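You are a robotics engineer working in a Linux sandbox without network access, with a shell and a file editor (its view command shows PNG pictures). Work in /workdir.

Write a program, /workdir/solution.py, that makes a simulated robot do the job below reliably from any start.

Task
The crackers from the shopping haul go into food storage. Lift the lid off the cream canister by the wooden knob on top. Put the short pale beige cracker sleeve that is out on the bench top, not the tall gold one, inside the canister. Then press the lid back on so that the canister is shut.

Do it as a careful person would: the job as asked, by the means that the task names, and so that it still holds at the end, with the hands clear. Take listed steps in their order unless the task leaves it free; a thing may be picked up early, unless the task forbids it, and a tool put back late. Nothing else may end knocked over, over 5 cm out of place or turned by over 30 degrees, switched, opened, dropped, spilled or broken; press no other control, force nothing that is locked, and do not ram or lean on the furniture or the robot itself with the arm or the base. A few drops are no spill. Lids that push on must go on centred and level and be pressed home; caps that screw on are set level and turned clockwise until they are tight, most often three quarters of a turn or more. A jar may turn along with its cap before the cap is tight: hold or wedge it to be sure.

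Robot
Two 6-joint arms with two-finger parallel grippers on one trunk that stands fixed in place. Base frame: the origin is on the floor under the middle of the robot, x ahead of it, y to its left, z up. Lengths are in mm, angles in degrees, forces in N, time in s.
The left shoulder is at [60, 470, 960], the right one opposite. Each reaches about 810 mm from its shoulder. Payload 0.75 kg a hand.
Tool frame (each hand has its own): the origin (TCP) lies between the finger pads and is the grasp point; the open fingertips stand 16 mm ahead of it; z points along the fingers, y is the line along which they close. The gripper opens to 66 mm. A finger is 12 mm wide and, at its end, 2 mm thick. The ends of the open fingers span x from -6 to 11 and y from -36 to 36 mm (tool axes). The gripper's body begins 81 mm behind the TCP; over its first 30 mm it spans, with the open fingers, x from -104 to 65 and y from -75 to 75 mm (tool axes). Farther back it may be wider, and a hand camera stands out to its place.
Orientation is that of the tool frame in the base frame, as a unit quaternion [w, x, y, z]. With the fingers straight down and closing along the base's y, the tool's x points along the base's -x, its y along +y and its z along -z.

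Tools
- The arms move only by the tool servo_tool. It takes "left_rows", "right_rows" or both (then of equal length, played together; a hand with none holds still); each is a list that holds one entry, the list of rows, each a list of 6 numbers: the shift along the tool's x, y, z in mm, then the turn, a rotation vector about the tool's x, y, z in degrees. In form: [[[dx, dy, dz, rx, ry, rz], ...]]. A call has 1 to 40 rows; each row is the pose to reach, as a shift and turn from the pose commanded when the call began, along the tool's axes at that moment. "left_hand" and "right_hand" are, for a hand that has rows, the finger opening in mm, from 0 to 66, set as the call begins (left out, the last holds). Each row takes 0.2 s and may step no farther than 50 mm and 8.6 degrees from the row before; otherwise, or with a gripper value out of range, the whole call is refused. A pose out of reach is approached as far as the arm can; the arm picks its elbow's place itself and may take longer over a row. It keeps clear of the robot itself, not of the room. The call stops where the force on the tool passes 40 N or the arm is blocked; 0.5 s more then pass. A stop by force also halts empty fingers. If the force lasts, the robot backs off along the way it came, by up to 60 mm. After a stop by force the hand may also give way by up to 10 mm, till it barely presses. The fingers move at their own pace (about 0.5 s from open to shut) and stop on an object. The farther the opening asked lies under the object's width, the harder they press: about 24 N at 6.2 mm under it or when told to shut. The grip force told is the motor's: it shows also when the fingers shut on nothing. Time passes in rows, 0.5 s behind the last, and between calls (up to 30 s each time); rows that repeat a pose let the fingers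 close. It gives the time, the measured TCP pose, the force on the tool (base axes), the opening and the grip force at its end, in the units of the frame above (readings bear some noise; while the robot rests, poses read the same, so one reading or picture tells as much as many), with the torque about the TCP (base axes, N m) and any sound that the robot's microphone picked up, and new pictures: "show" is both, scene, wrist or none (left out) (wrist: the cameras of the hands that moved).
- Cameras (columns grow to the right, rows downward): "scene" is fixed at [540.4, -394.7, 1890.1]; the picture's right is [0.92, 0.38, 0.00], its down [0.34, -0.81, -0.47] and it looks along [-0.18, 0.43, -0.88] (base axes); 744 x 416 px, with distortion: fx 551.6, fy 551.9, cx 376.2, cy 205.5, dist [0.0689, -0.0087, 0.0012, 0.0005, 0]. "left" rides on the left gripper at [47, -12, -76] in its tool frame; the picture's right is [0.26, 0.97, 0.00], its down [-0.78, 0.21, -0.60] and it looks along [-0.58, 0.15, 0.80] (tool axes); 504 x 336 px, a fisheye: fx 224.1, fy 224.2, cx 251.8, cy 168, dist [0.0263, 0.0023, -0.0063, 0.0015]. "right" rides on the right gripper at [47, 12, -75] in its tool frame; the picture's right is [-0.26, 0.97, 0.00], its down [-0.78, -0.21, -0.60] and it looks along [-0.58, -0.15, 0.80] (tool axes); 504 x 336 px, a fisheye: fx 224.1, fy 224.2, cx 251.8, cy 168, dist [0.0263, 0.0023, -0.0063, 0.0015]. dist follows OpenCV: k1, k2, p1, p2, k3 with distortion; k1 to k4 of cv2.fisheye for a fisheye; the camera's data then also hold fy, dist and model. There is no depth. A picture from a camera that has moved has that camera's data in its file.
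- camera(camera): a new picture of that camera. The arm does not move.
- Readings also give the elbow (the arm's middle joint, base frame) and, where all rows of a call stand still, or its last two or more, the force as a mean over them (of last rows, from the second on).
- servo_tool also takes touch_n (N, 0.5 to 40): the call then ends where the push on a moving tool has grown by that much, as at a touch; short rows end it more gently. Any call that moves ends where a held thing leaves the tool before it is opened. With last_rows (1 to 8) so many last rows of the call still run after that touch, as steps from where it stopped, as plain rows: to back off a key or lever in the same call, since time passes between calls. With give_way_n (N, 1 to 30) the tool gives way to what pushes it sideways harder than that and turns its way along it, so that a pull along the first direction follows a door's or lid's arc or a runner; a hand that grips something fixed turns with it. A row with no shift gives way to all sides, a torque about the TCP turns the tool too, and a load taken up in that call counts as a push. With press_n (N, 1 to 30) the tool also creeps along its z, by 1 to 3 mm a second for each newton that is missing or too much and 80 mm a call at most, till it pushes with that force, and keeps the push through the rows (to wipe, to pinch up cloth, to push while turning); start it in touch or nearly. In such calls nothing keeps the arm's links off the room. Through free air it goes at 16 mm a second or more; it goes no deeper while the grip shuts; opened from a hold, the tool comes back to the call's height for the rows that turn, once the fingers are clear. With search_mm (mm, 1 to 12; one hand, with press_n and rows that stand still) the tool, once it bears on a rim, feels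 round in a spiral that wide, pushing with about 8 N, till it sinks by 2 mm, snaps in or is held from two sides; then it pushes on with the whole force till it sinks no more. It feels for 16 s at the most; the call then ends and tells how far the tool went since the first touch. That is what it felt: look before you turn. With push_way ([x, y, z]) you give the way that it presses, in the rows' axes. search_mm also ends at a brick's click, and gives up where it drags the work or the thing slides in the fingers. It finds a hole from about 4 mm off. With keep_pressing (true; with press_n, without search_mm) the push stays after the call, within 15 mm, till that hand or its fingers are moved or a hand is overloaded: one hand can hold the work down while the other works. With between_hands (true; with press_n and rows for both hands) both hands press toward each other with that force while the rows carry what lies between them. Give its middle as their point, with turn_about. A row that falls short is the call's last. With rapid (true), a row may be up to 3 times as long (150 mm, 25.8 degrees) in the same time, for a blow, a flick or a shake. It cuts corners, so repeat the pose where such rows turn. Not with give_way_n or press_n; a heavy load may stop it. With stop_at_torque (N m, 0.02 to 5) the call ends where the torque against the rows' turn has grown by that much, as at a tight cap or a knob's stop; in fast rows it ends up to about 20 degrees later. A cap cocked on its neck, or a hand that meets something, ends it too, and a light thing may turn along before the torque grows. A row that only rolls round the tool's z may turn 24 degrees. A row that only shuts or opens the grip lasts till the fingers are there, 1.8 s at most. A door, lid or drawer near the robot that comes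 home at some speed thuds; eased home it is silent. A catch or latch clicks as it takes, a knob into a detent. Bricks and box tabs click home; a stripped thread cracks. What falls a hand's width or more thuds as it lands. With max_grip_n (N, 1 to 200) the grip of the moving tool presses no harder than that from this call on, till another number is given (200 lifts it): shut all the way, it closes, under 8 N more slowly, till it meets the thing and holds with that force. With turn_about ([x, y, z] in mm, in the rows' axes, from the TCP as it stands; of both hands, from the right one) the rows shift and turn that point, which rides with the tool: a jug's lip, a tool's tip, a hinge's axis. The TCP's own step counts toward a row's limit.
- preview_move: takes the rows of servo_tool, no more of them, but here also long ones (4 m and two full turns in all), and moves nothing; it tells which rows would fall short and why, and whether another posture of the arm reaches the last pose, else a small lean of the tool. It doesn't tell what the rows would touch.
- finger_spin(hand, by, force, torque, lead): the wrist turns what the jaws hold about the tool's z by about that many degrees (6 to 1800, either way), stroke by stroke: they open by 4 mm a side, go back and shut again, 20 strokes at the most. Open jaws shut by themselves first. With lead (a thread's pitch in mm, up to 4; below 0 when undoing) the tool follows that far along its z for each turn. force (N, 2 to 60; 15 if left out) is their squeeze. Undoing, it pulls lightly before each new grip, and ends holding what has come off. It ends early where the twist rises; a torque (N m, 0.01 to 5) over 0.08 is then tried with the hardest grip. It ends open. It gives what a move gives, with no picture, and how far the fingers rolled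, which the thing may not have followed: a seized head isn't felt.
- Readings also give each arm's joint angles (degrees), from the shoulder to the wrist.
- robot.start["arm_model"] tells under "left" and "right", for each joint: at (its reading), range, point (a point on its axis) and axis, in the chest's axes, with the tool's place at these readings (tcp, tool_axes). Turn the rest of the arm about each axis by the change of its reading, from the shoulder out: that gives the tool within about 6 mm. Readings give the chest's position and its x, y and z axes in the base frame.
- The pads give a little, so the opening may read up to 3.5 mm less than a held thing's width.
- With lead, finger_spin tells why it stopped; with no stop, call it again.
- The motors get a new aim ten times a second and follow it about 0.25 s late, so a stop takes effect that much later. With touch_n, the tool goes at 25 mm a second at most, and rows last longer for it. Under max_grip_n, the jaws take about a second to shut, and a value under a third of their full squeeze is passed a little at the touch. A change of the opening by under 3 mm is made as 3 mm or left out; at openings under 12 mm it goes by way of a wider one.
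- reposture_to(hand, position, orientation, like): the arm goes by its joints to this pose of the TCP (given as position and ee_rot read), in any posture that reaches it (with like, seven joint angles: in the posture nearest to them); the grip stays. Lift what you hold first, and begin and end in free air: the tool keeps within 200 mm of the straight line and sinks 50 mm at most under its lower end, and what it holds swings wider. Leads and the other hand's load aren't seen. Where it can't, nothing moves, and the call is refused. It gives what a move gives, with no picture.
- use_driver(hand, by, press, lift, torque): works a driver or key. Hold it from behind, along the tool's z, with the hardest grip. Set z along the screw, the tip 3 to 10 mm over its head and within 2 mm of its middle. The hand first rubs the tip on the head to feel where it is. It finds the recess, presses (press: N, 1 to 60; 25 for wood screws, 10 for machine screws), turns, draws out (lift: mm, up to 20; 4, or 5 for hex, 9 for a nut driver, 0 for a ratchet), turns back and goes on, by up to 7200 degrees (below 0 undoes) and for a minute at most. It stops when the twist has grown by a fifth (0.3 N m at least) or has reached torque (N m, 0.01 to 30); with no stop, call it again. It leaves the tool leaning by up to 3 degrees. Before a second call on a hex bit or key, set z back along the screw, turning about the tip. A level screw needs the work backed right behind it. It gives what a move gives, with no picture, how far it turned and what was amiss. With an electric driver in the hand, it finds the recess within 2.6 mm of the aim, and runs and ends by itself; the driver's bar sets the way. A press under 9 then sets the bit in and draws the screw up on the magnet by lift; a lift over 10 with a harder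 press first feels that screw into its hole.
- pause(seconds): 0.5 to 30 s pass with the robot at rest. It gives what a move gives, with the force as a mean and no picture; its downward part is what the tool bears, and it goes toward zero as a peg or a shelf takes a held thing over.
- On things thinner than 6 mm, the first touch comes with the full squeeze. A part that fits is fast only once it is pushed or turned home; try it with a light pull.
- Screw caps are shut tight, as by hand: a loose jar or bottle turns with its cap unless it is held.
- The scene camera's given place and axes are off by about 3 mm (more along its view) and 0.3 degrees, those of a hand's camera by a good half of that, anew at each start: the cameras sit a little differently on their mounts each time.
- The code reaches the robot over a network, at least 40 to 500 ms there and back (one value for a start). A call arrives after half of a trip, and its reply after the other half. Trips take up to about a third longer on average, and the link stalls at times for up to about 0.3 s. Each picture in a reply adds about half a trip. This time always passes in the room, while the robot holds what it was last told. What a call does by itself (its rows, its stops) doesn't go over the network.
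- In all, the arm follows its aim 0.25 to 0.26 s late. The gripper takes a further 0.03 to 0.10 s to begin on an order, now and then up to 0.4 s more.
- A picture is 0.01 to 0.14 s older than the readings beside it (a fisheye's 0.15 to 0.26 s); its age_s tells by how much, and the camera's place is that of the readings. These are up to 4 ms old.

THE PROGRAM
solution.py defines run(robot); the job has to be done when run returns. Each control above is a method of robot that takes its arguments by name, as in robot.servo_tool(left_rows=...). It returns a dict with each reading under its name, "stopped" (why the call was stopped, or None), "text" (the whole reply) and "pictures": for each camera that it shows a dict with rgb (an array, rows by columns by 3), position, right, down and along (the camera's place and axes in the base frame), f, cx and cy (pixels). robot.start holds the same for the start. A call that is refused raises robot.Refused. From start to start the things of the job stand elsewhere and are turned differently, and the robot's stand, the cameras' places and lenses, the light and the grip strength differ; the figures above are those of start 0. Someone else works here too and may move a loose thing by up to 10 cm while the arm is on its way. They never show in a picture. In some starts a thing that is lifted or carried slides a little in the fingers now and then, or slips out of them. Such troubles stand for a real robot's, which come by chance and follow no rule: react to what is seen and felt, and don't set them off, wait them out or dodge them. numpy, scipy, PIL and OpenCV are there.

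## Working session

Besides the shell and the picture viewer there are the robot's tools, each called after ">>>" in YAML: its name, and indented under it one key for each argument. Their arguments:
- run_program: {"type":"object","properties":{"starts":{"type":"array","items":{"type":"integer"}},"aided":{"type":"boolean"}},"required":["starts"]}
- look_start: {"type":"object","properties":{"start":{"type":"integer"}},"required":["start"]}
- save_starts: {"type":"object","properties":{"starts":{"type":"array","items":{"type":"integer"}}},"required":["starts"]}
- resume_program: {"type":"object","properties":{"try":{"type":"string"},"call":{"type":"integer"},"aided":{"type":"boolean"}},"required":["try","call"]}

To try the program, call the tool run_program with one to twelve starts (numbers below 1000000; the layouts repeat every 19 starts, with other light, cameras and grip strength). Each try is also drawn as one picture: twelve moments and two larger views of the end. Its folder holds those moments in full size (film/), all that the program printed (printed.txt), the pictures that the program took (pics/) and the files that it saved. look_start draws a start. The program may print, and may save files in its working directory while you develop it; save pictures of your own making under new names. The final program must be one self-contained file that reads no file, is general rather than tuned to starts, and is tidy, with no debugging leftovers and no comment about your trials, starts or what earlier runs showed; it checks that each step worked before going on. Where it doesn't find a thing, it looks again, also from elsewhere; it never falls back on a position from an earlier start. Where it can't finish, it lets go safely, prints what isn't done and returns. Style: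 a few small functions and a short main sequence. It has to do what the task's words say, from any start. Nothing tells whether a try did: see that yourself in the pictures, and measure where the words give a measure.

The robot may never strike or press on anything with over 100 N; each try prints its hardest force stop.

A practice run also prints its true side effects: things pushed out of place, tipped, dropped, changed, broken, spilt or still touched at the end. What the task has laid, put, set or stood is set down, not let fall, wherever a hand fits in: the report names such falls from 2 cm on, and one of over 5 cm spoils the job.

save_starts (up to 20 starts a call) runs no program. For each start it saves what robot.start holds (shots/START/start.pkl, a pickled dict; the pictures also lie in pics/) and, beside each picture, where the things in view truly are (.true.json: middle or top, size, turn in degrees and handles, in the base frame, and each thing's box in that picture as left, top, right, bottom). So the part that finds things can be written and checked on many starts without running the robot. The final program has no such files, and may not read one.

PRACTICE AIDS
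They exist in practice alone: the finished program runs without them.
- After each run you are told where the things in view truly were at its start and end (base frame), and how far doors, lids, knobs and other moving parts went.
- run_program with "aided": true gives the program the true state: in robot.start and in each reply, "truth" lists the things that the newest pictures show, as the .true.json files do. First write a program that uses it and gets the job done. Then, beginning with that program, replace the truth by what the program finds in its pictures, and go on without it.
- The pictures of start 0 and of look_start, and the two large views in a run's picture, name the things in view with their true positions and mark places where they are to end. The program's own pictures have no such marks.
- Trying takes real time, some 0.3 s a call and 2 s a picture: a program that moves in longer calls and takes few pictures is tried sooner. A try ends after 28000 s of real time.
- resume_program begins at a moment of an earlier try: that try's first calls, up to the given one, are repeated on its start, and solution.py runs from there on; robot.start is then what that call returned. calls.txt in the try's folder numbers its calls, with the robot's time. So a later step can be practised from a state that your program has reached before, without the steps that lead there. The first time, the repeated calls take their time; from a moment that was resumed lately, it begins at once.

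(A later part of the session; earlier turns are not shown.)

```bash
cd /workdir; sed -n 400,955p solution.py | head -c 29000
```

```text
        return np.degrees(np.stack([yaw, pitch, bend, twist, np.arccos(m[..., 2, 2].clip(-1, 1)), roll], -1))

    def read(self, reply):
        self.pos = np.array(reply[self.side + "_position"])
        rot = Rotation.from_quat(np.roll(reply[self.side + "_ee_rot"], -1)).as_matrix()
        self.q, self.rot = self.inverse(self.pos, rot), self.twist @ rot
        self.width = reply[self.side + "_grip_width"]
        self.sounds += re.findall("pop|snap", str(reply.get("heard")))

    def friction(self, q):
        """By how much each joint ends beyond its aim, after falling and after rising."""
        out = apart(self.forward(q)[0], self.shoulder)
        return self.learnt + [[0.15, out / 240, 0.8, 0.3, 0.45, 0.3], [-0.15, -0.2, -0.3, -0.3, -0.1, -0.3]]

    def send(self, aims, **options):
        """Plays joint aims, after the one that the arm has now. Tells if the arm was stopped."""
        aims = np.vstack([self.aim] + [np.linspace(a, b, int((np.abs(b - a) / ROW_STEPS).sum()) + 2)[1:]
                                       for a, b in zip([self.aim] + aims, aims)])
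        for first in range(0, len(aims) - 1, 40):
            pos, rot = self.forward(aims[first:first + 41])
            rows = np.hstack([(pos[1:] - pos[0]) @ rot[0], rotvec(rot[0].T @ rot[1:])])
            reply = self.robot.servo_tool(**{self.side + "_rows": [rows.round(3).tolist()]}, **options)
            self.read(reply)
            if reply["stopped"]:
                self.aim = self.q - self.friction(self.q).mean(0)
                return reply["stopped"]
        self.aim = aims[-1]

    def follow(self, path, touching=False, tries=4):
        """Runs through joint angles, aiming off by the joints' friction, which is learnt in free air."""
        if leeway(path) < -10 and leeway(path[-1]) < leeway(self.q):
            raise Setback(f"a place is out of the {self.side} arm's reach")
        lag, way, mark, aims = self.q - self.aim, np.zeros(6), self.q, []
        for q in path:
            going = np.abs(q - mark) > 0.06
            way, mark = np.where(going, np.sign(q - mark), way), np.where(going, q, mark)
            falling, rising = self.friction(q)
            lag = np.where(way < 0, falling, np.where(way > 0, rising, lag))
            aims.append(q - lag)
        stopped = self.send(aims + aims[-1:] * 2)
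        if stopped and (not tries or self.q[2] > 45):
            raise Setback(f"the {self.side} arm was {stopped}")
        if stopped:      # in a stretched arm, friction alone can read as a push
            self.follow(path[np.abs(path - self.q).sum(1).argmin():], touching, tries - 1)
        elif not touching:
            miss = np.clip(self.q - path[-1], -1, 1)
            self.learnt = np.clip(self.learnt + 0.6 * np.array([way < 0, way > 0]) * miss, -1.5, 1.5)

    def line(self, pos, rot, step=15, touching=False):
        """Goes straight to a pose, about step mm a row."""
        count = int(max(np.linalg.norm(pos - self.pos) / step, np.linalg.norm(rotvec(rot @ self.rot.T)) / 3)) + 1
        places, rots = between((self.pos, self.rot), (pos, rot), count)
        self.follow(self.inverse(places, self.twist.T @ rots), touching)

    def settle(self, pos, rot, within=2.0, tries=3):
        """Goes to a pose again till the hand has truly come to rest there."""
        for _ in range(tries):
            self.line(pos, rot, step=8)
            if np.linalg.norm((self.pos - pos) * [1, 1, 0.5]) < within:
                break

    def travel(self, pos, rot):
        """Goes by the joints: for the empty hand, high over the bench."""
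        self.correct(np.eye(3))
        self.follow(np.linspace(self.q, self.inverse(pos, rot), 4)[1:])

    def rise(self, height):
        """Swings up from the shoulder alone, which is nearly straight up and never out of reach."""
        swing = np.degrees((height - self.pos[2]) / apart(self.pos, self.shoulder))
        if swing > 1:
            self.follow(self.q - np.linspace(0, swing, int(swing) + 2)[1:, None] * np.eye(6)[1])

    def fingers(self, opening):
        """Opens or shuts the fingers, with the arm neither pushing nor pulling."""
        for _ in range(3):
            if not self.send([self.q - self.friction(self.q).mean(0)] * 6, **{self.side + "_hand": opening}):
                return
        raise Setback(f"the {self.side} fingers were halted")

    def holds(self):
        """The fingers stand as wide as the knob or sleeve that they took."""
        return self.held and abs(self.width - (20 if self.held.shape == LID else 44)) < 7

    def view(self):
        """The hand camera's picture. The fingers are what has been dark in all pictures with this opening."""
        view = View(self.robot.camera(camera=self.side)["pictures"][self.side])
        view.eye, view.axes = self.pos + self.twist @ (view.eye - self.pos), view.axes @ self.twist.T
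        opening = round(self.width / 22)
        self.blind[opening] = self.blind.get(opening, True) & (view.lab[..., 0] < 0.45 * view.white)
        view.clear = 1 - cv2.dilate(self.blind[opening].astype(np.float32), np.ones((7, 7)))
        return view

    def correct(self, twist):
        self.twist, self.rot = twist, twist @ self.twist.T @ self.rot

    def level(self, thing):
        """Takes a thing just seen to stand truly upright, and corrects the hand's orientation by it."""
        self.correct(thing.righting() @ self.twist)
        return thing.turned(thing.righting(), self.pos)


# ---------------------------------------------------------------- planning

def hand_points(opening):
    """Points all over the fingers, the gripper's body and the wrist, in the tool frame."""
    fingers = [(x * (6 + 0.3 * s), y * (opening / 2 + 3 + 0.42 * s), 16 - s)
               for s in range(0, 97, 8) for x in (-1, 0, 1) for y in (-1, 1)]
    body = product(np.linspace(-104, 65, 9), np.linspace(-75, 75, 7), (-81, -135))
    return np.vstack([fingers, list(body), lathe((50, -170), (50, -220))[::4]])


def in_hand(thing, pos, rot):
    """A thing's pose in the frame of a hand at this pose."""
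    return replace(thing, pos=rot.T @ (thing.pos - pos), rot=rot.T @ thing.rot)


def carrying(held, pos, rot):
    """The pose of a hand with this orientation that brings the foot of what it holds to pos."""
    return pos - rot @ held.pos, rot


def margin(arm, poses, obstacles, load=None):
    """How safe a way through hand poses is, in mm: from the obstacles, the bench and the joints' limits."""
    if leeway(arm.inverse(*map(np.array, zip(*poses)))) < 0:
        return -np.inf
    places, rots = map(np.concatenate, zip(*[between(a, b, 6) for a, b in zip(poses[:1] + poses, poses)]))
    points = hand_points(OPEN) @ rots.transpose(0, 2, 1) + places[:, None]
    joints = arm.inverse(places, rots)
    gaps = [22, 10 + 2 * leeway(joints), 1.5 * (joints[:, 2].min() - 28), points[..., 2].min() - BENCH]
    if load:
        corners = load.place(load.shape.parts[0][0][::4])
        points = np.hstack([points, corners @ rots.transpose(0, 2, 1) + places[:, None]])
    for thing in obstacles:
        beside, over = apart(points, thing.pos) - thing.shape.radius, points[..., 2] - thing.pos[2] - thing.shape.height
        gaps.append(np.maximum(beside, over).min())
    return min(gaps)


@dataclass
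class Plan:
    """Which hand takes a thing, how, and where it brings it."""
    arm: Arm
    thing: Thing
    azimuth: float            # the way that the fingers point, seen from above
    lean: float               # their lean from straight down
    depth: float              # the TCP under the thing's top
    goal: np.ndarray = None
    swing: float = 0.0        # how far the thing is turned on the way
    tip: float = 0.0          # further lean of the raised hand, which eases the reach
    margin: float = 0.0

    def merit(self):
        return self.margin - 0.02 * (self.lean - 27) ** 2 - 0.05 * (abs(self.swing) + self.tip)

    def grip(self, thing=None, lift=0):
        """The hand's pose on or over the thing, square to its faces if it has any."""
        thing, azimuth = thing or self.thing, self.azimuth
        pos = thing.pos + UP * (thing.shape.height - self.depth + lift)
        if thing.shape == SLEEVE:
            azimuth += (bearing(thing.rot[:, 0]) - azimuth + 45) % 90 - 45
        else:
            pos -= hand_rot(azimuth, self.lean) @ KNOB_IN_HAND
        return pos, hand_rot(azimuth, self.lean + self.tip * (lift > 20))

    def lookout(self, thing=None):
        """The pose from which the hand first looks at the thing."""
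        pos, rot = self.grip(thing, 45)
        return at_height(pos - 125 * rot[:, 2], HIGH), rot

    def rate(self, route, obstacles):
        """Rates the way to the thing and on along route(plan, held)."""
        self.margin = margin(self.arm, [self.lookout(), self.grip(lift=45), self.grip()], obstacles)
        if self.margin > 0:
            held = in_hand(self.thing, *self.grip())
            self.margin = min(self.margin, margin(self.arm, [self.grip()] + route(self, held), obstacles, held))
        return self


def best(plans):
    return max((plan for plan in plans if plan and plan.margin > 3), key=Plan.merit, default=None)


def lid_grips(arms, lid):
    for arm, offset, lean in product(arms, (0, 22, -22, 40, -40), (32, 40, 47)):
        yield Plan(arm, lid, bearing(lid.pos - arm.shoulder) + offset, lean, 5.2)


def sleeve_grips(arms, sleeve, depth):
    for arm, face, lean in product(arms, range(0, 360, 90), (20, 30, 37, 44, 52, 60)):
        azimuth = bearing(sleeve.rot[:, 0]) + face
        if heading(azimuth) @ heading(bearing(sleeve.pos - arm.shoulder)) > 0.2:
            yield Plan(arm, sleeve, azimuth, lean, depth)


def shifting_route(plan, held):
    """Up, across to just over the goal, turning by the plan's swing."""
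    start, rot = plan.thing.pos, plan.grip()[1]
    z = max(start[2], plan.goal[2]) + (42 if held.shape == LID else 20)
    turned = turn(UP * plan.swing) @ rot
    return [carrying(held, at_height(start, z), rot), carrying(held, at_height(plan.goal, z), turned),
            carrying(held, plan.goal + UP * 16, turned)]


def stowing_route(plan, held):
    """Up, tipped, and over the canister's mouth."""
    start, tipped = plan.thing.pos, plan.grip(lift=45)[1]
    over = plan.goal + UP * (RIM + 23 + 0.4 * plan.tip)
    return [carrying(held, pos, tipped) for pos in (start + UP * 50, at_height(start, over[2]), over)]


def stowing_plan(arms, sleeve, canister, obstacles):
    """The best way to take the sleeve from where it stands into the canister, if there is one."""
    plans = []
    for grip, tip in product(sleeve_grips(arms, sleeve, 11), (0, 12, 22)):
        plan = replace(grip, goal=canister.pos, tip=tip).rate(stowing_route, obstacles + [canister])
        if plan.margin > 0:
            inside = [replace(sleeve, pos=canister.pos + UP * z) for z in (70, 10)]
            way_in = [plan.lookout(inside[0]), *map(plan.grip, inside)]
            plan.margin = min(plan.margin, margin(plan.arm, way_in, obstacles))
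            plans.append(plan)
    return best(plans)


# ---------------------------------------------------------------- the job

class Job:
    """What is known about the bench, and the steps of the work. A step returns True once it is seen to be done."""

    def __init__(self, robot):
        self.robot = robot
        self.arms = [Arm(robot, "left"), Arm(robot, "right")]
        self.things, self.views, self.row = {}, [], None
        self.sighted, self.missed = [], []      # what close looks have found, or not, since the last survey
        self.relayed = False                    # the sleeve was moved to a handier place
        self.offered = False                    # it was brought over the canister
        self.shut = False                       # the lid was heard to snap home

    def others(self, *shapes):
        """The things on the bench other than these."""
        return [thing for shape, thing in self.things.items() if shape not in shapes and thing.shape is not STOWED]

    @staticmethod
    def post(arm, aside=380):
        """A pose at the arm's own side from which its camera overlooks the bench."""
        side = np.sign(arm.shoulder[1])
        return np.array([290, side * aside, HIGH + 60]), hand_rot(-side * 15, 55)

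    def park(self):
        for arm in self.arms:
            if np.linalg.norm(arm.pos - self.post(arm)[0]) > 25:
                arm.travel(*self.post(arm))
        return True

    def scene(self):
        return View(self.robot.camera(camera="scene")["pictures"]["scene"])

    def look_around(self):
        """Views from the fixed camera, then from the hands' cameras, from ever nearer the middle."""
        self.park()
        yield self.scene()
        for aside, arm in product((380, 220, 60), self.arms):
            arm.travel(*self.post(arm, aside))
            view = arm.view()
            self.park()
            yield view

    def survey(self, *wanted):
        """Looks, from more and more places, till the tall sleeve is found and the wanted things are sure."""
        looks, self.views = [self.sighted], []
        for view in self.look_around():
            self.views.append(view)
            looks.append([thing for thing in recognise(view) if self.offered or thing.shape is not STOWED])
            found = sort_out(looks, self.things.values(), self.missed)
            sure = {shape for shape, thing in found.items() if thing.score > 1 or shape is TALL}
            if len(self.views) >= 3 and sure >= {TALL, *wanted}:
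                break
        self.sighted, self.missed = [], []
        self.things.update(found)
        for shape in wanted:
            if shape not in found:
                raise Setback(f"the {shape.name} was not found")
        return [found[shape] for shape in wanted]

    def free_spots(self, radius, near):
        """Places in the row that the things stood in, the plainest and nearest to near first."""
        self.row = self.row or np.mean([thing.pos[0] for thing in self.things.values()])
        xs, ys = self.row + np.linspace(-1, 1, 8) * (105 - radius), near[1] + np.arange(-200, 201, 20)
        spots = np.array(list(product(xs, ys, [BENCH])))
        spots = spots[apart(spots, self.things[CANISTER].pos) > radius + 85]
        untidy = np.min([clutter(view, spots, radius) for view in self.views], axis=0)
        return spots[np.argsort(apart(spots, near) + 8 * untidy)]

    def track(self, arm, thing, half=0, tilt=0.3):
        """Finds a thing again with the hand's camera, within half of where it was, and levels the hand by it."""
        view = arm.view()
        nearby = [guesses(view, thing.shape, thing.pos + UP * rise, half + 15, 4) for rise in (0, 15, -15)]
        around = [Thing(thing.shape, pos, turn(UP * quarter) @ thing.rot)      # for where glare hides its top
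                  for pos in plane(thing.pos, half / 4, 15).reshape(-1, 3) for quarter in thing.shape.yaws[::9]]
        fits = [fit(view, guess, 8, tilt) for guess in sum(nearby, around)]
        fits = [found for found in fits if convincing(view, found) and abs(found.pos[2] - thing.pos[2]) < 35]
        if not fits:
            if half:
                self.missed.append(thing)
            raise Setback(f"the {thing.shape.name} is not where it was")
        return arm.level(max(fits, key=lambda found: found.merit() - apart(found.pos, thing.pos) / 500))

    def gauge(self, plan, height):
        """Measures the canister from where the hand will hold its load, this high over the canister's foot."""
        arm, canister = plan.arm, self.things[CANISTER]
        arm.travel(*plan.lookout(replace(plan.thing, pos=canister.pos + UP * height)))
        canister = self.track(arm, canister, 120, 4)
        for above in (15, 0):
            arm.settle(*plan.grip(replace(plan.thing, pos=canister.pos + UP * (height + above))))
            canister = self.track(arm, canister)
        arm.rise(HIGH)
        return canister.pos, arm.twist

    def check_canister(self):
        """The fixed camera must not see the canister in another place than at the last survey."""
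        then, now = (max(find(view, CANISTER, self.things[CANISTER].pos, 120), key=Thing.merit, default=None)
                     for view in (self.views[0], self.scene()))
        if then and now and min(then.score, now.score) > 0.8 and apart(then.pos, now.pos) > 4:
            raise Setback("the canister has moved")

    def check_hold(self, arm):
        """Checks that the thing is still in the fingers, and measures how it sits there."""
        if not arm.holds():
            raise Setback(f"the {arm.held.shape.name} is not in the fingers")
        view = arm.view()
        expected = replace(arm.held, pos=arm.pos + arm.rot @ arm.held.pos, rot=arm.rot @ arm.held.rot)
        poses = [expected, replace(expected, pos=expected.pos - UP * 10)]
        if expected.shape == LID:      # it can tip about its knob
            knob = expected.place(KNOB.mean(0))
            poses += [expected.turned(turn(arm.rot[:, 1] * angle), knob) for angle in (12, -12, 24, -24)]
        else:                          # its top is in full view, and it hardly tips between the flat pads
            view.clear[:] = 1
        thing = max((fit(view, pose, 8, 4 if pose.shape == LID else 0.3) for pose in poses), key=Thing.merit)
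        if thing.score < 0.7:
            raise Setback(f"the {thing.shape.name} does not sit in the fingers as it should")
        arm.held = in_hand(thing, arm.pos, arm.rot)
        return thing

    def spot(self, plan):
        """Looks at the thing from above it. If it has moved far, the plan no longer holds."""
        plan.arm.travel(*plan.lookout())
        tilt, leniency = (0.3, 45) if plan.thing.shape is LID else (4, 32)
        thing = self.track(plan.arm, plan.thing, 120, tilt)
        turned = np.linalg.norm(rotvec(plan.grip(thing)[1] @ plan.grip()[1].T))
        if apart(thing.pos, plan.thing.pos) > leniency or turned > 15:
            self.sighted = [replace(thing, pos=at_height(thing.pos, plan.thing.pos[2]), score=2)]
            raise Setback(f"the {thing.shape.name} has moved")
        return thing

    def pick(self, plan):
        """Goes to the thing by sight, step by step, and grips it."""
        arm, thing = plan.arm, self.spot(plan)
        for lift in (45, 45, 8, 8):
            if np.linalg.norm(arm.pos - plan.grip(thing, lift)[0]) > 2 + lift / 15:
                arm.settle(*plan.grip(thing, lift))
                thing = self.track(arm, thing, 0, 3 if thing.shape == LID else 0.3)
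        arm.line(*plan.grip(thing), step=3, touching=True)
        if np.linalg.norm(arm.pos - plan.grip(thing)[0]) > 7:
            raise Setback(f"the fingers did not get round the {thing.shape.name}")
        arm.trail = [(arm.pos, arm.rot)]
        arm.fingers(0)
        plan.thing = replace(thing, shape=LID if thing.shape == LID else STOWED)
        arm.held = in_hand(plan.thing, arm.pos, arm.rot)
        arm.blind.pop(round(arm.width / 22), None)
        self.check_hold(arm)

    def carry(self, arm, *poses):
        """Moves the loaded hand through poses, and keeps its trail for the way back."""
        for pos, rot in poses:
            arm.trail.append((arm.pos, arm.rot))
            arm.line(pos, rot, step=min(15, 2 + np.linalg.norm(pos - arm.pos) / 8))
            if not arm.holds():
                raise Setback(f"the {arm.held.shape.name} slipped out of the fingers")
            if np.linalg.norm(arm.pos - pos) > 12:
                raise Setback(f"something is in the way of the {arm.held.shape.name}")

    def let_go(self, arm):
        """Frees the thing without dragging it, and opens fully once above it."""
        arm.held = None
        if arm.width < OPEN - 3:
            arm.fingers(min(arm.width + 10, OPEN))
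            arm.rise(arm.pos[2] + 45)
            arm.fingers(OPEN)

    def shift(self, plan):
        """Takes a thing and sets it down on the bench at the plan's goal."""
        arm, shift = plan.arm, plan.goal - plan.thing.pos
        self.pick(plan)
        plan.goal = plan.thing.pos + shift
        self.carry(arm, *shifting_route(plan, arm.held))
        self.check_hold(arm)
        arm.line(*carrying(arm.held, plan.goal - UP * 5, arm.rot), step=3, touching=True)
        self.let_go(arm)
        shape = LID if plan.thing.shape == LID else SLEEVE
        self.things[shape] = Thing(shape, plan.goal)

    def back_off(self):
        """After a setback: what is still held goes back where it was taken, and the hands go clear."""
        for arm in self.arms:
            while arm.holds() and arm.trail:
                arm.line(*arm.trail.pop(), step=8, touching=True)
            self.let_go(arm)
            arm.rise(HIGH)

    def put_aside(self, lid):
        """Lifts the lid off by its knob and sets it on a free spot."""
        nearest = min(self.arms, key=lambda arm: apart(arm.shoulder, lid.pos))
        aside = lid.pos + 185 * np.sign(nearest.shoulder[1]) * heading(90)
        plan = best(replace(grip, goal=spot).rate(shifting_route, self.others(LID, CANISTER))
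                    for spot in self.free_spots(LID.radius, aside)[:30:3] for grip in lid_grips([nearest], lid))
        if not plan:
            raise Setback("there is no way to put the lid aside")
        self.shift(plan)

    def take_lid_off(self):
        lid, _ = self.survey(LID, CANISTER)
        if lid.shape is not SEATED_LID:
            return True
        self.put_aside(lid)

    def relay_plan(self, sleeve, canister):
        """A move of the sleeve over the bench to where a hand can take it on into the canister."""
        obstacles, options = self.others(SLEEVE, CANISTER), []
        taker = min(self.arms, key=lambda arm: apart(arm.shoulder, canister.pos))
        near = canister.pos + 140 * unit(sleeve.pos - canister.pos) + 70 * unit(taker.shoulder - canister.pos)
        for spot, swing in product(self.free_spots(SLEEVE.radius, near)[:30], range(-45, 45, 15)):
            onward = stowing_plan([taker], Thing(SLEEVE, spot, turn(UP * swing) @ sleeve.rot), canister, obstacles)
            if onward:
                options.append((onward.merit(), spot, swing))
        plans = []
        for merit, spot, swing in sorted(options, key=lambda option: -option[0])[:25]:
            plan = best(replace(grip, goal=spot, swing=swing).rate(shifting_route, obstacles + [canister])
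                        for grip in sleeve_grips(self.arms, sleeve, 20))
            if plan:
                plans.append((merit + plan.merit(), plan))
        return max(plans, key=lambda pair: pair[0], default=(0, None))[1]

    def lower_in(self, arm, plan):
        """Rights the sleeve on its way into the mouth, and lowers it till it stands or the fingers are at the rim."""
        self.check_hold(arm)
        rot = plan.grip()[1]
        over, half_in = stowing_route(plan, arm.held)[2], carrying(arm.held, plan.goal + UP * 70, rot)
        self.carry(arm, *zip(*between(over, half_in, 2)))
        self.check_hold(arm)
        pos, _ = carrying(arm.held, plan.goal + 10 * heading(plan.azimuth), rot)
        fingers_at_rim = plan.goal[2] + RIM - 31 + 0.6 * plan.lean
        arm.line(at_height(pos, max(pos[2], fingers_at_rim)), rot, step=5, touching=True)

    def stow(self, plan):
        """Takes the sleeve and stands it in the canister."""
        arm = plan.arm
        plan.goal, twist = self.gauge(plan, 70)
        self.pick(plan)
        self.carry(arm, *stowing_route(plan, arm.held)[:2])
        arm.correct(twist)
        self.check_canister()
        self.check_hold(arm)
        self.offered = True
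        self.carry(arm, stowing_route(plan, arm.held)[2])
        self.lower_in(arm, plan)
        self.let_go(arm)

    def put_sleeve_in(self):
        canister, sleeve = self.survey(CANISTER, SLEEVE)
        if sleeve.shape is STOWED:
            return True
        direct = stowing_plan(self.arms, sleeve, canister, self.others(SLEEVE, CANISTER))
        relay = None if direct and (direct.merit() > 12 or self.relayed) else self.relay_plan(sleeve, canister)
        if relay:
            self.relayed = True
            self.shift(relay)
        elif direct:
            self.stow(direct)
        else:
            raise Setback("there is no way to bring the sleeve to the canister")

    def seat(self, arm, goal):
        """Lowers the level lid over the rim, and presses it if it has gone over all round."""
        for _ in range(3):
            rot = self.check_hold(arm).righting() @ arm.rot
            pos, _ = carrying(arm.held, goal, rot)
            arm.line(pos + UP * 28, rot, step=4)
            arm.settle(pos + UP * 20, rot, within=0.8, tries=5)
            arm.sounds.clear()
            arm.line(pos + UP * 3, rot, step=2, touching=True)
            lid = self.check_hold(arm)
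            caught = lid.place(lathe((53, 0)))[:, 2].max() > goal[2] + 11.5
            for push in (5, 10, 14, 18):
                if not caught and "snap" not in arm.sounds:
                    arm.line(pos - UP * push, rot, step=2, touching=True)
            if "snap" in arm.sounds:
                return
            slant = at_height(lid.rot[:, 2], 0) + 1e-9
            goal = goal - 0.6 * unit(slant) - 20 * slant      # it tips up on the side where it catches
            arm.line(pos + UP * 36, rot, step=3, touching=True)
        raise Setback("the lid did not snap home")

    def fit_lid(self, lid, canister):
        """Takes the lid by its knob and presses it on the canister."""
        plan = best(replace(grip, goal=canister.pos + UP * SEATED).rate(shifting_route, self.others(LID, CANISTER))
                    for grip in lid_grips(self.arms, lid))
        if not plan:
            raise Setback("there is no way to bring the lid to the canister")
        arm = plan.arm
        foot, twist = self.gauge(plan, SEATED + 25)
        plan.goal = foot + UP * SEATED + SAG * heading(plan.azimuth)
        self.pick(plan)
        self.carry(arm, shifting_route(plan, arm.held)[0])
        arm.correct(twist)
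        self.check_canister()
        level = self.check_hold(arm).righting() @ arm.rot
        self.carry(arm, carrying(arm.held, plan.goal + UP * 42, level))
        arm.trail.append((arm.pos, arm.rot))
        self.seat(arm, plan.goal)
        self.let_go(arm)
        self.shut = arm.sounds[-1] == "snap"

    def press_lid_on(self):
        lid, canister = self.survey(LID, CANISTER)
        if lid.shape is not SEATED_LID:
            self.fit_lid(lid, canister)
        elif not self.shut:
            self.put_aside(lid)
        else:
            return True


def persist(job, step, rounds=12):
    """Repeats a step till it reports its work done. Returns None then, else the last trouble."""
    trouble = "it could not be confirmed"
    for _ in range(rounds):
        try:
            job.back_off()
            if step():
                return None
        except (Setback, job.robot.Refused) as setback:
            trouble = str(setback)
            print("Starting over:", trouble)
    return trouble


def run(robot):
    job = Job(robot)
    steps = [("taking the lid off", job.take_lid_off),
             ("putting the sleeve in", job.put_sleeve_in),
             ("pressing the lid on", job.press_lid_on)]
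    for number, (name, step) in enumerate(steps):
        trouble = persist(job, step)
        if trouble:
            print("Not done:", ", ".join(name for name, _ in steps[number:]), "-", trouble)
            break
    persist(job, job.park)
```

View /workdir/runs/043_start403/film.png

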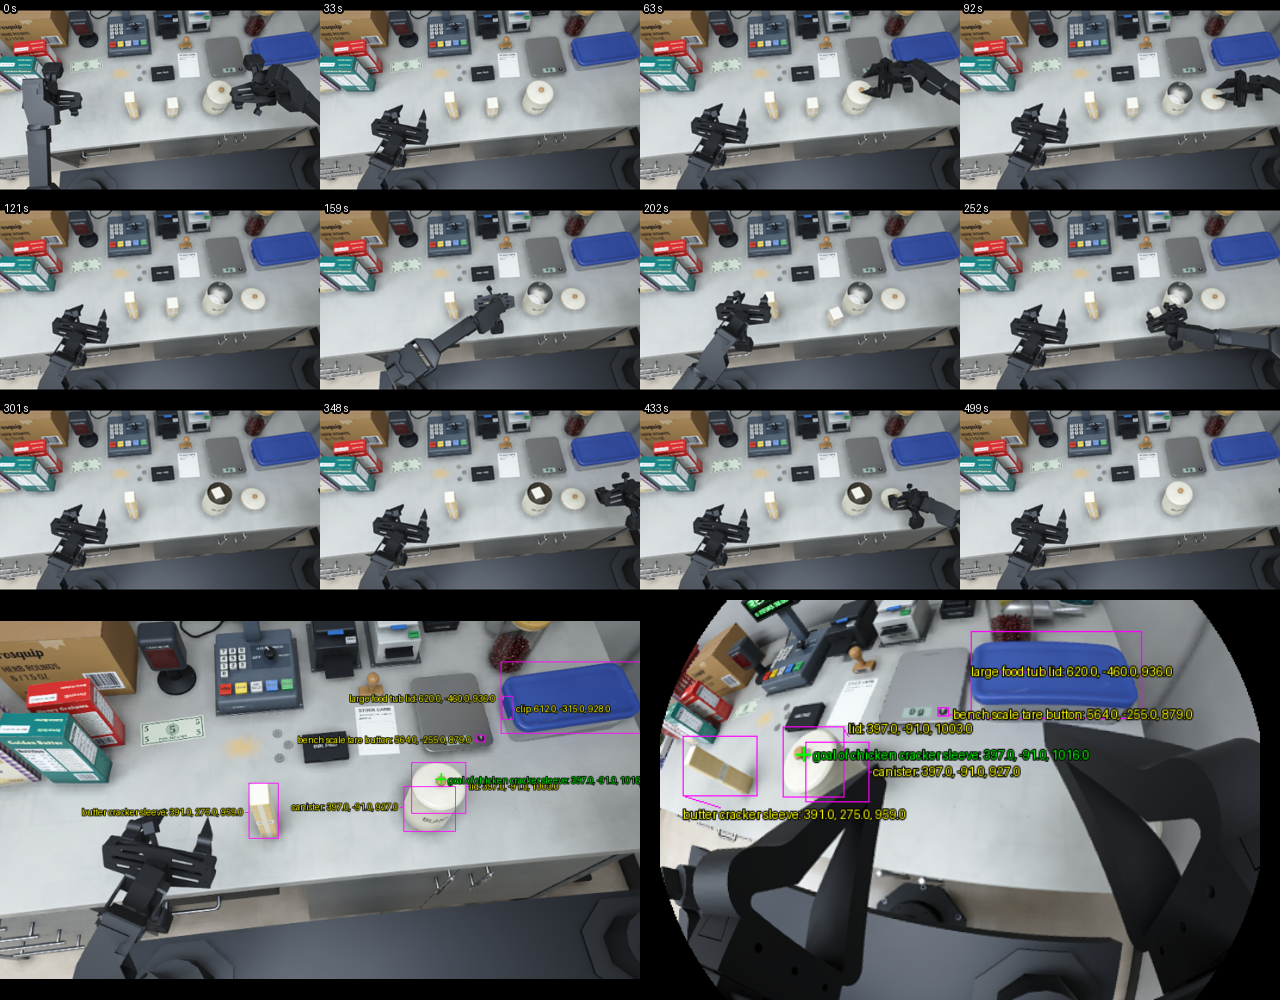

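```bash
cd /workdir; cmp solution.py runs/043_start403/solution.py && echo same; cut -c1-170 runs/043_start403/calls.txt | tail -110 | head -75; ls runs/043_start403/pics | grep png | tr '\n' ' '
```

```text
same
87 255.8 s camera
88 257.8 s servo_tool
89 259.7 s servo_tool
90 259.9 s camera
91 264.0 s servo_tool
92 267.7 s servo_tool
93 267.9 s camera
94 268.4 s camera
95 273.6 s servo_tool
96 273.9 s camera
97 276.5 s servo_tool
98 278.9 s servo_tool
99 279.1 s camera
100 282.9 s servo_tool
101 284.9 s servo_tool
102 287.2 s servo_tool
103 289.1 s servo_tool
104 292.8 s servo_tool
105 300.6 s servo_tool
106 300.8 s camera
107 304.1 s servo_tool
108 304.3 s camera
109 308.1 s servo_tool
110 308.3 s camera
111 310.4 s camera
112 313.8 s servo_tool
113 314.0 s camera
114 317.8 s servo_tool
115 318.0 s camera
116 328.8 s servo_tool
117 330.9 s servo_tool
118 331.1 s camera
119 335.3 s servo_tool
120 336.7 s servo_tool
121 336.9 s camera
122 338.8 s servo_tool
123 339.0 s camera
124 342.3 s servo_tool
125 347.6 s servo_tool
126 347.9 s camera
127 354.6 s servo_tool
128 354.9 s camera
129 357.4 s servo_tool
130 357.6 s camera
131 360.3 s servo_tool
132 360.5 s camera
133 362.0 s servo_tool
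134 362.2 s camera
135 364.1 s servo_tool
136 366.0 s servo_tool
137 366.2 s camera
138 369.0 s servo_tool
139 371.1 s servo_tool
140 373.7 s servo_tool
141 375.6 s servo_tool
142 381.1 s servo_tool
143 385.2 s servo_tool
144 385.5 s camera
145 388.6 s servo_tool
146 388.8 s camera
147 393.0 s servo_tool
148 393.2 s camera
149 404.1 s servo_tool
150 406.7 s servo_tool
151 406.9 s camera
152 411.1 s servo_tool
153 412.4 s servo_tool
154 413.7 s servo_tool
155 413.9 s camera
156 415.9 s servo_tool
157 417.2 s servo_tool
158 417.4 s camera
159 420.9 s servo_tool
160 426.2 s servo_tool
161 426.4 s camera
000_left.png 000_right.png 000_scene.png 009_scene.png 011_left.png 014_right.png 019_right.png 023_right.png 025_right.png 029_right.png 035_right.png 046_scene.png 048_left.png 051_right.png 052_scene.png 054_left.png 057_right.png 061_left.png 066_left.png 068_left.png 070_left.png 074_left.png 079_left.png 089_scene.png 091_left.png 093_right.png 097_right.png 099_right.png 102_right.png 106_right.png 109_right.png 111_right.png 114_right.png 118_scene.png 119_right.png 121_right.png 124_right.png 133_scene.png 135_left.png 137_right.png 138_scene.png 140_left.png 142_right.png 146_right.png 149_right.png 151_right.png 155_right.png 157_right.png 159_right.png 161_right.png 163_right.png 167_right.png 174_scene.png 176_left.png 178_right.png 182_right.png 186_right.png 189_right.png 192_right.png 196_right.png 198_right.png 200_right.png 203_right.png 205_scene.png 206_right.png 208_right.png 216_right.png 225_scene.png 227_left.png 229_right.png 
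```

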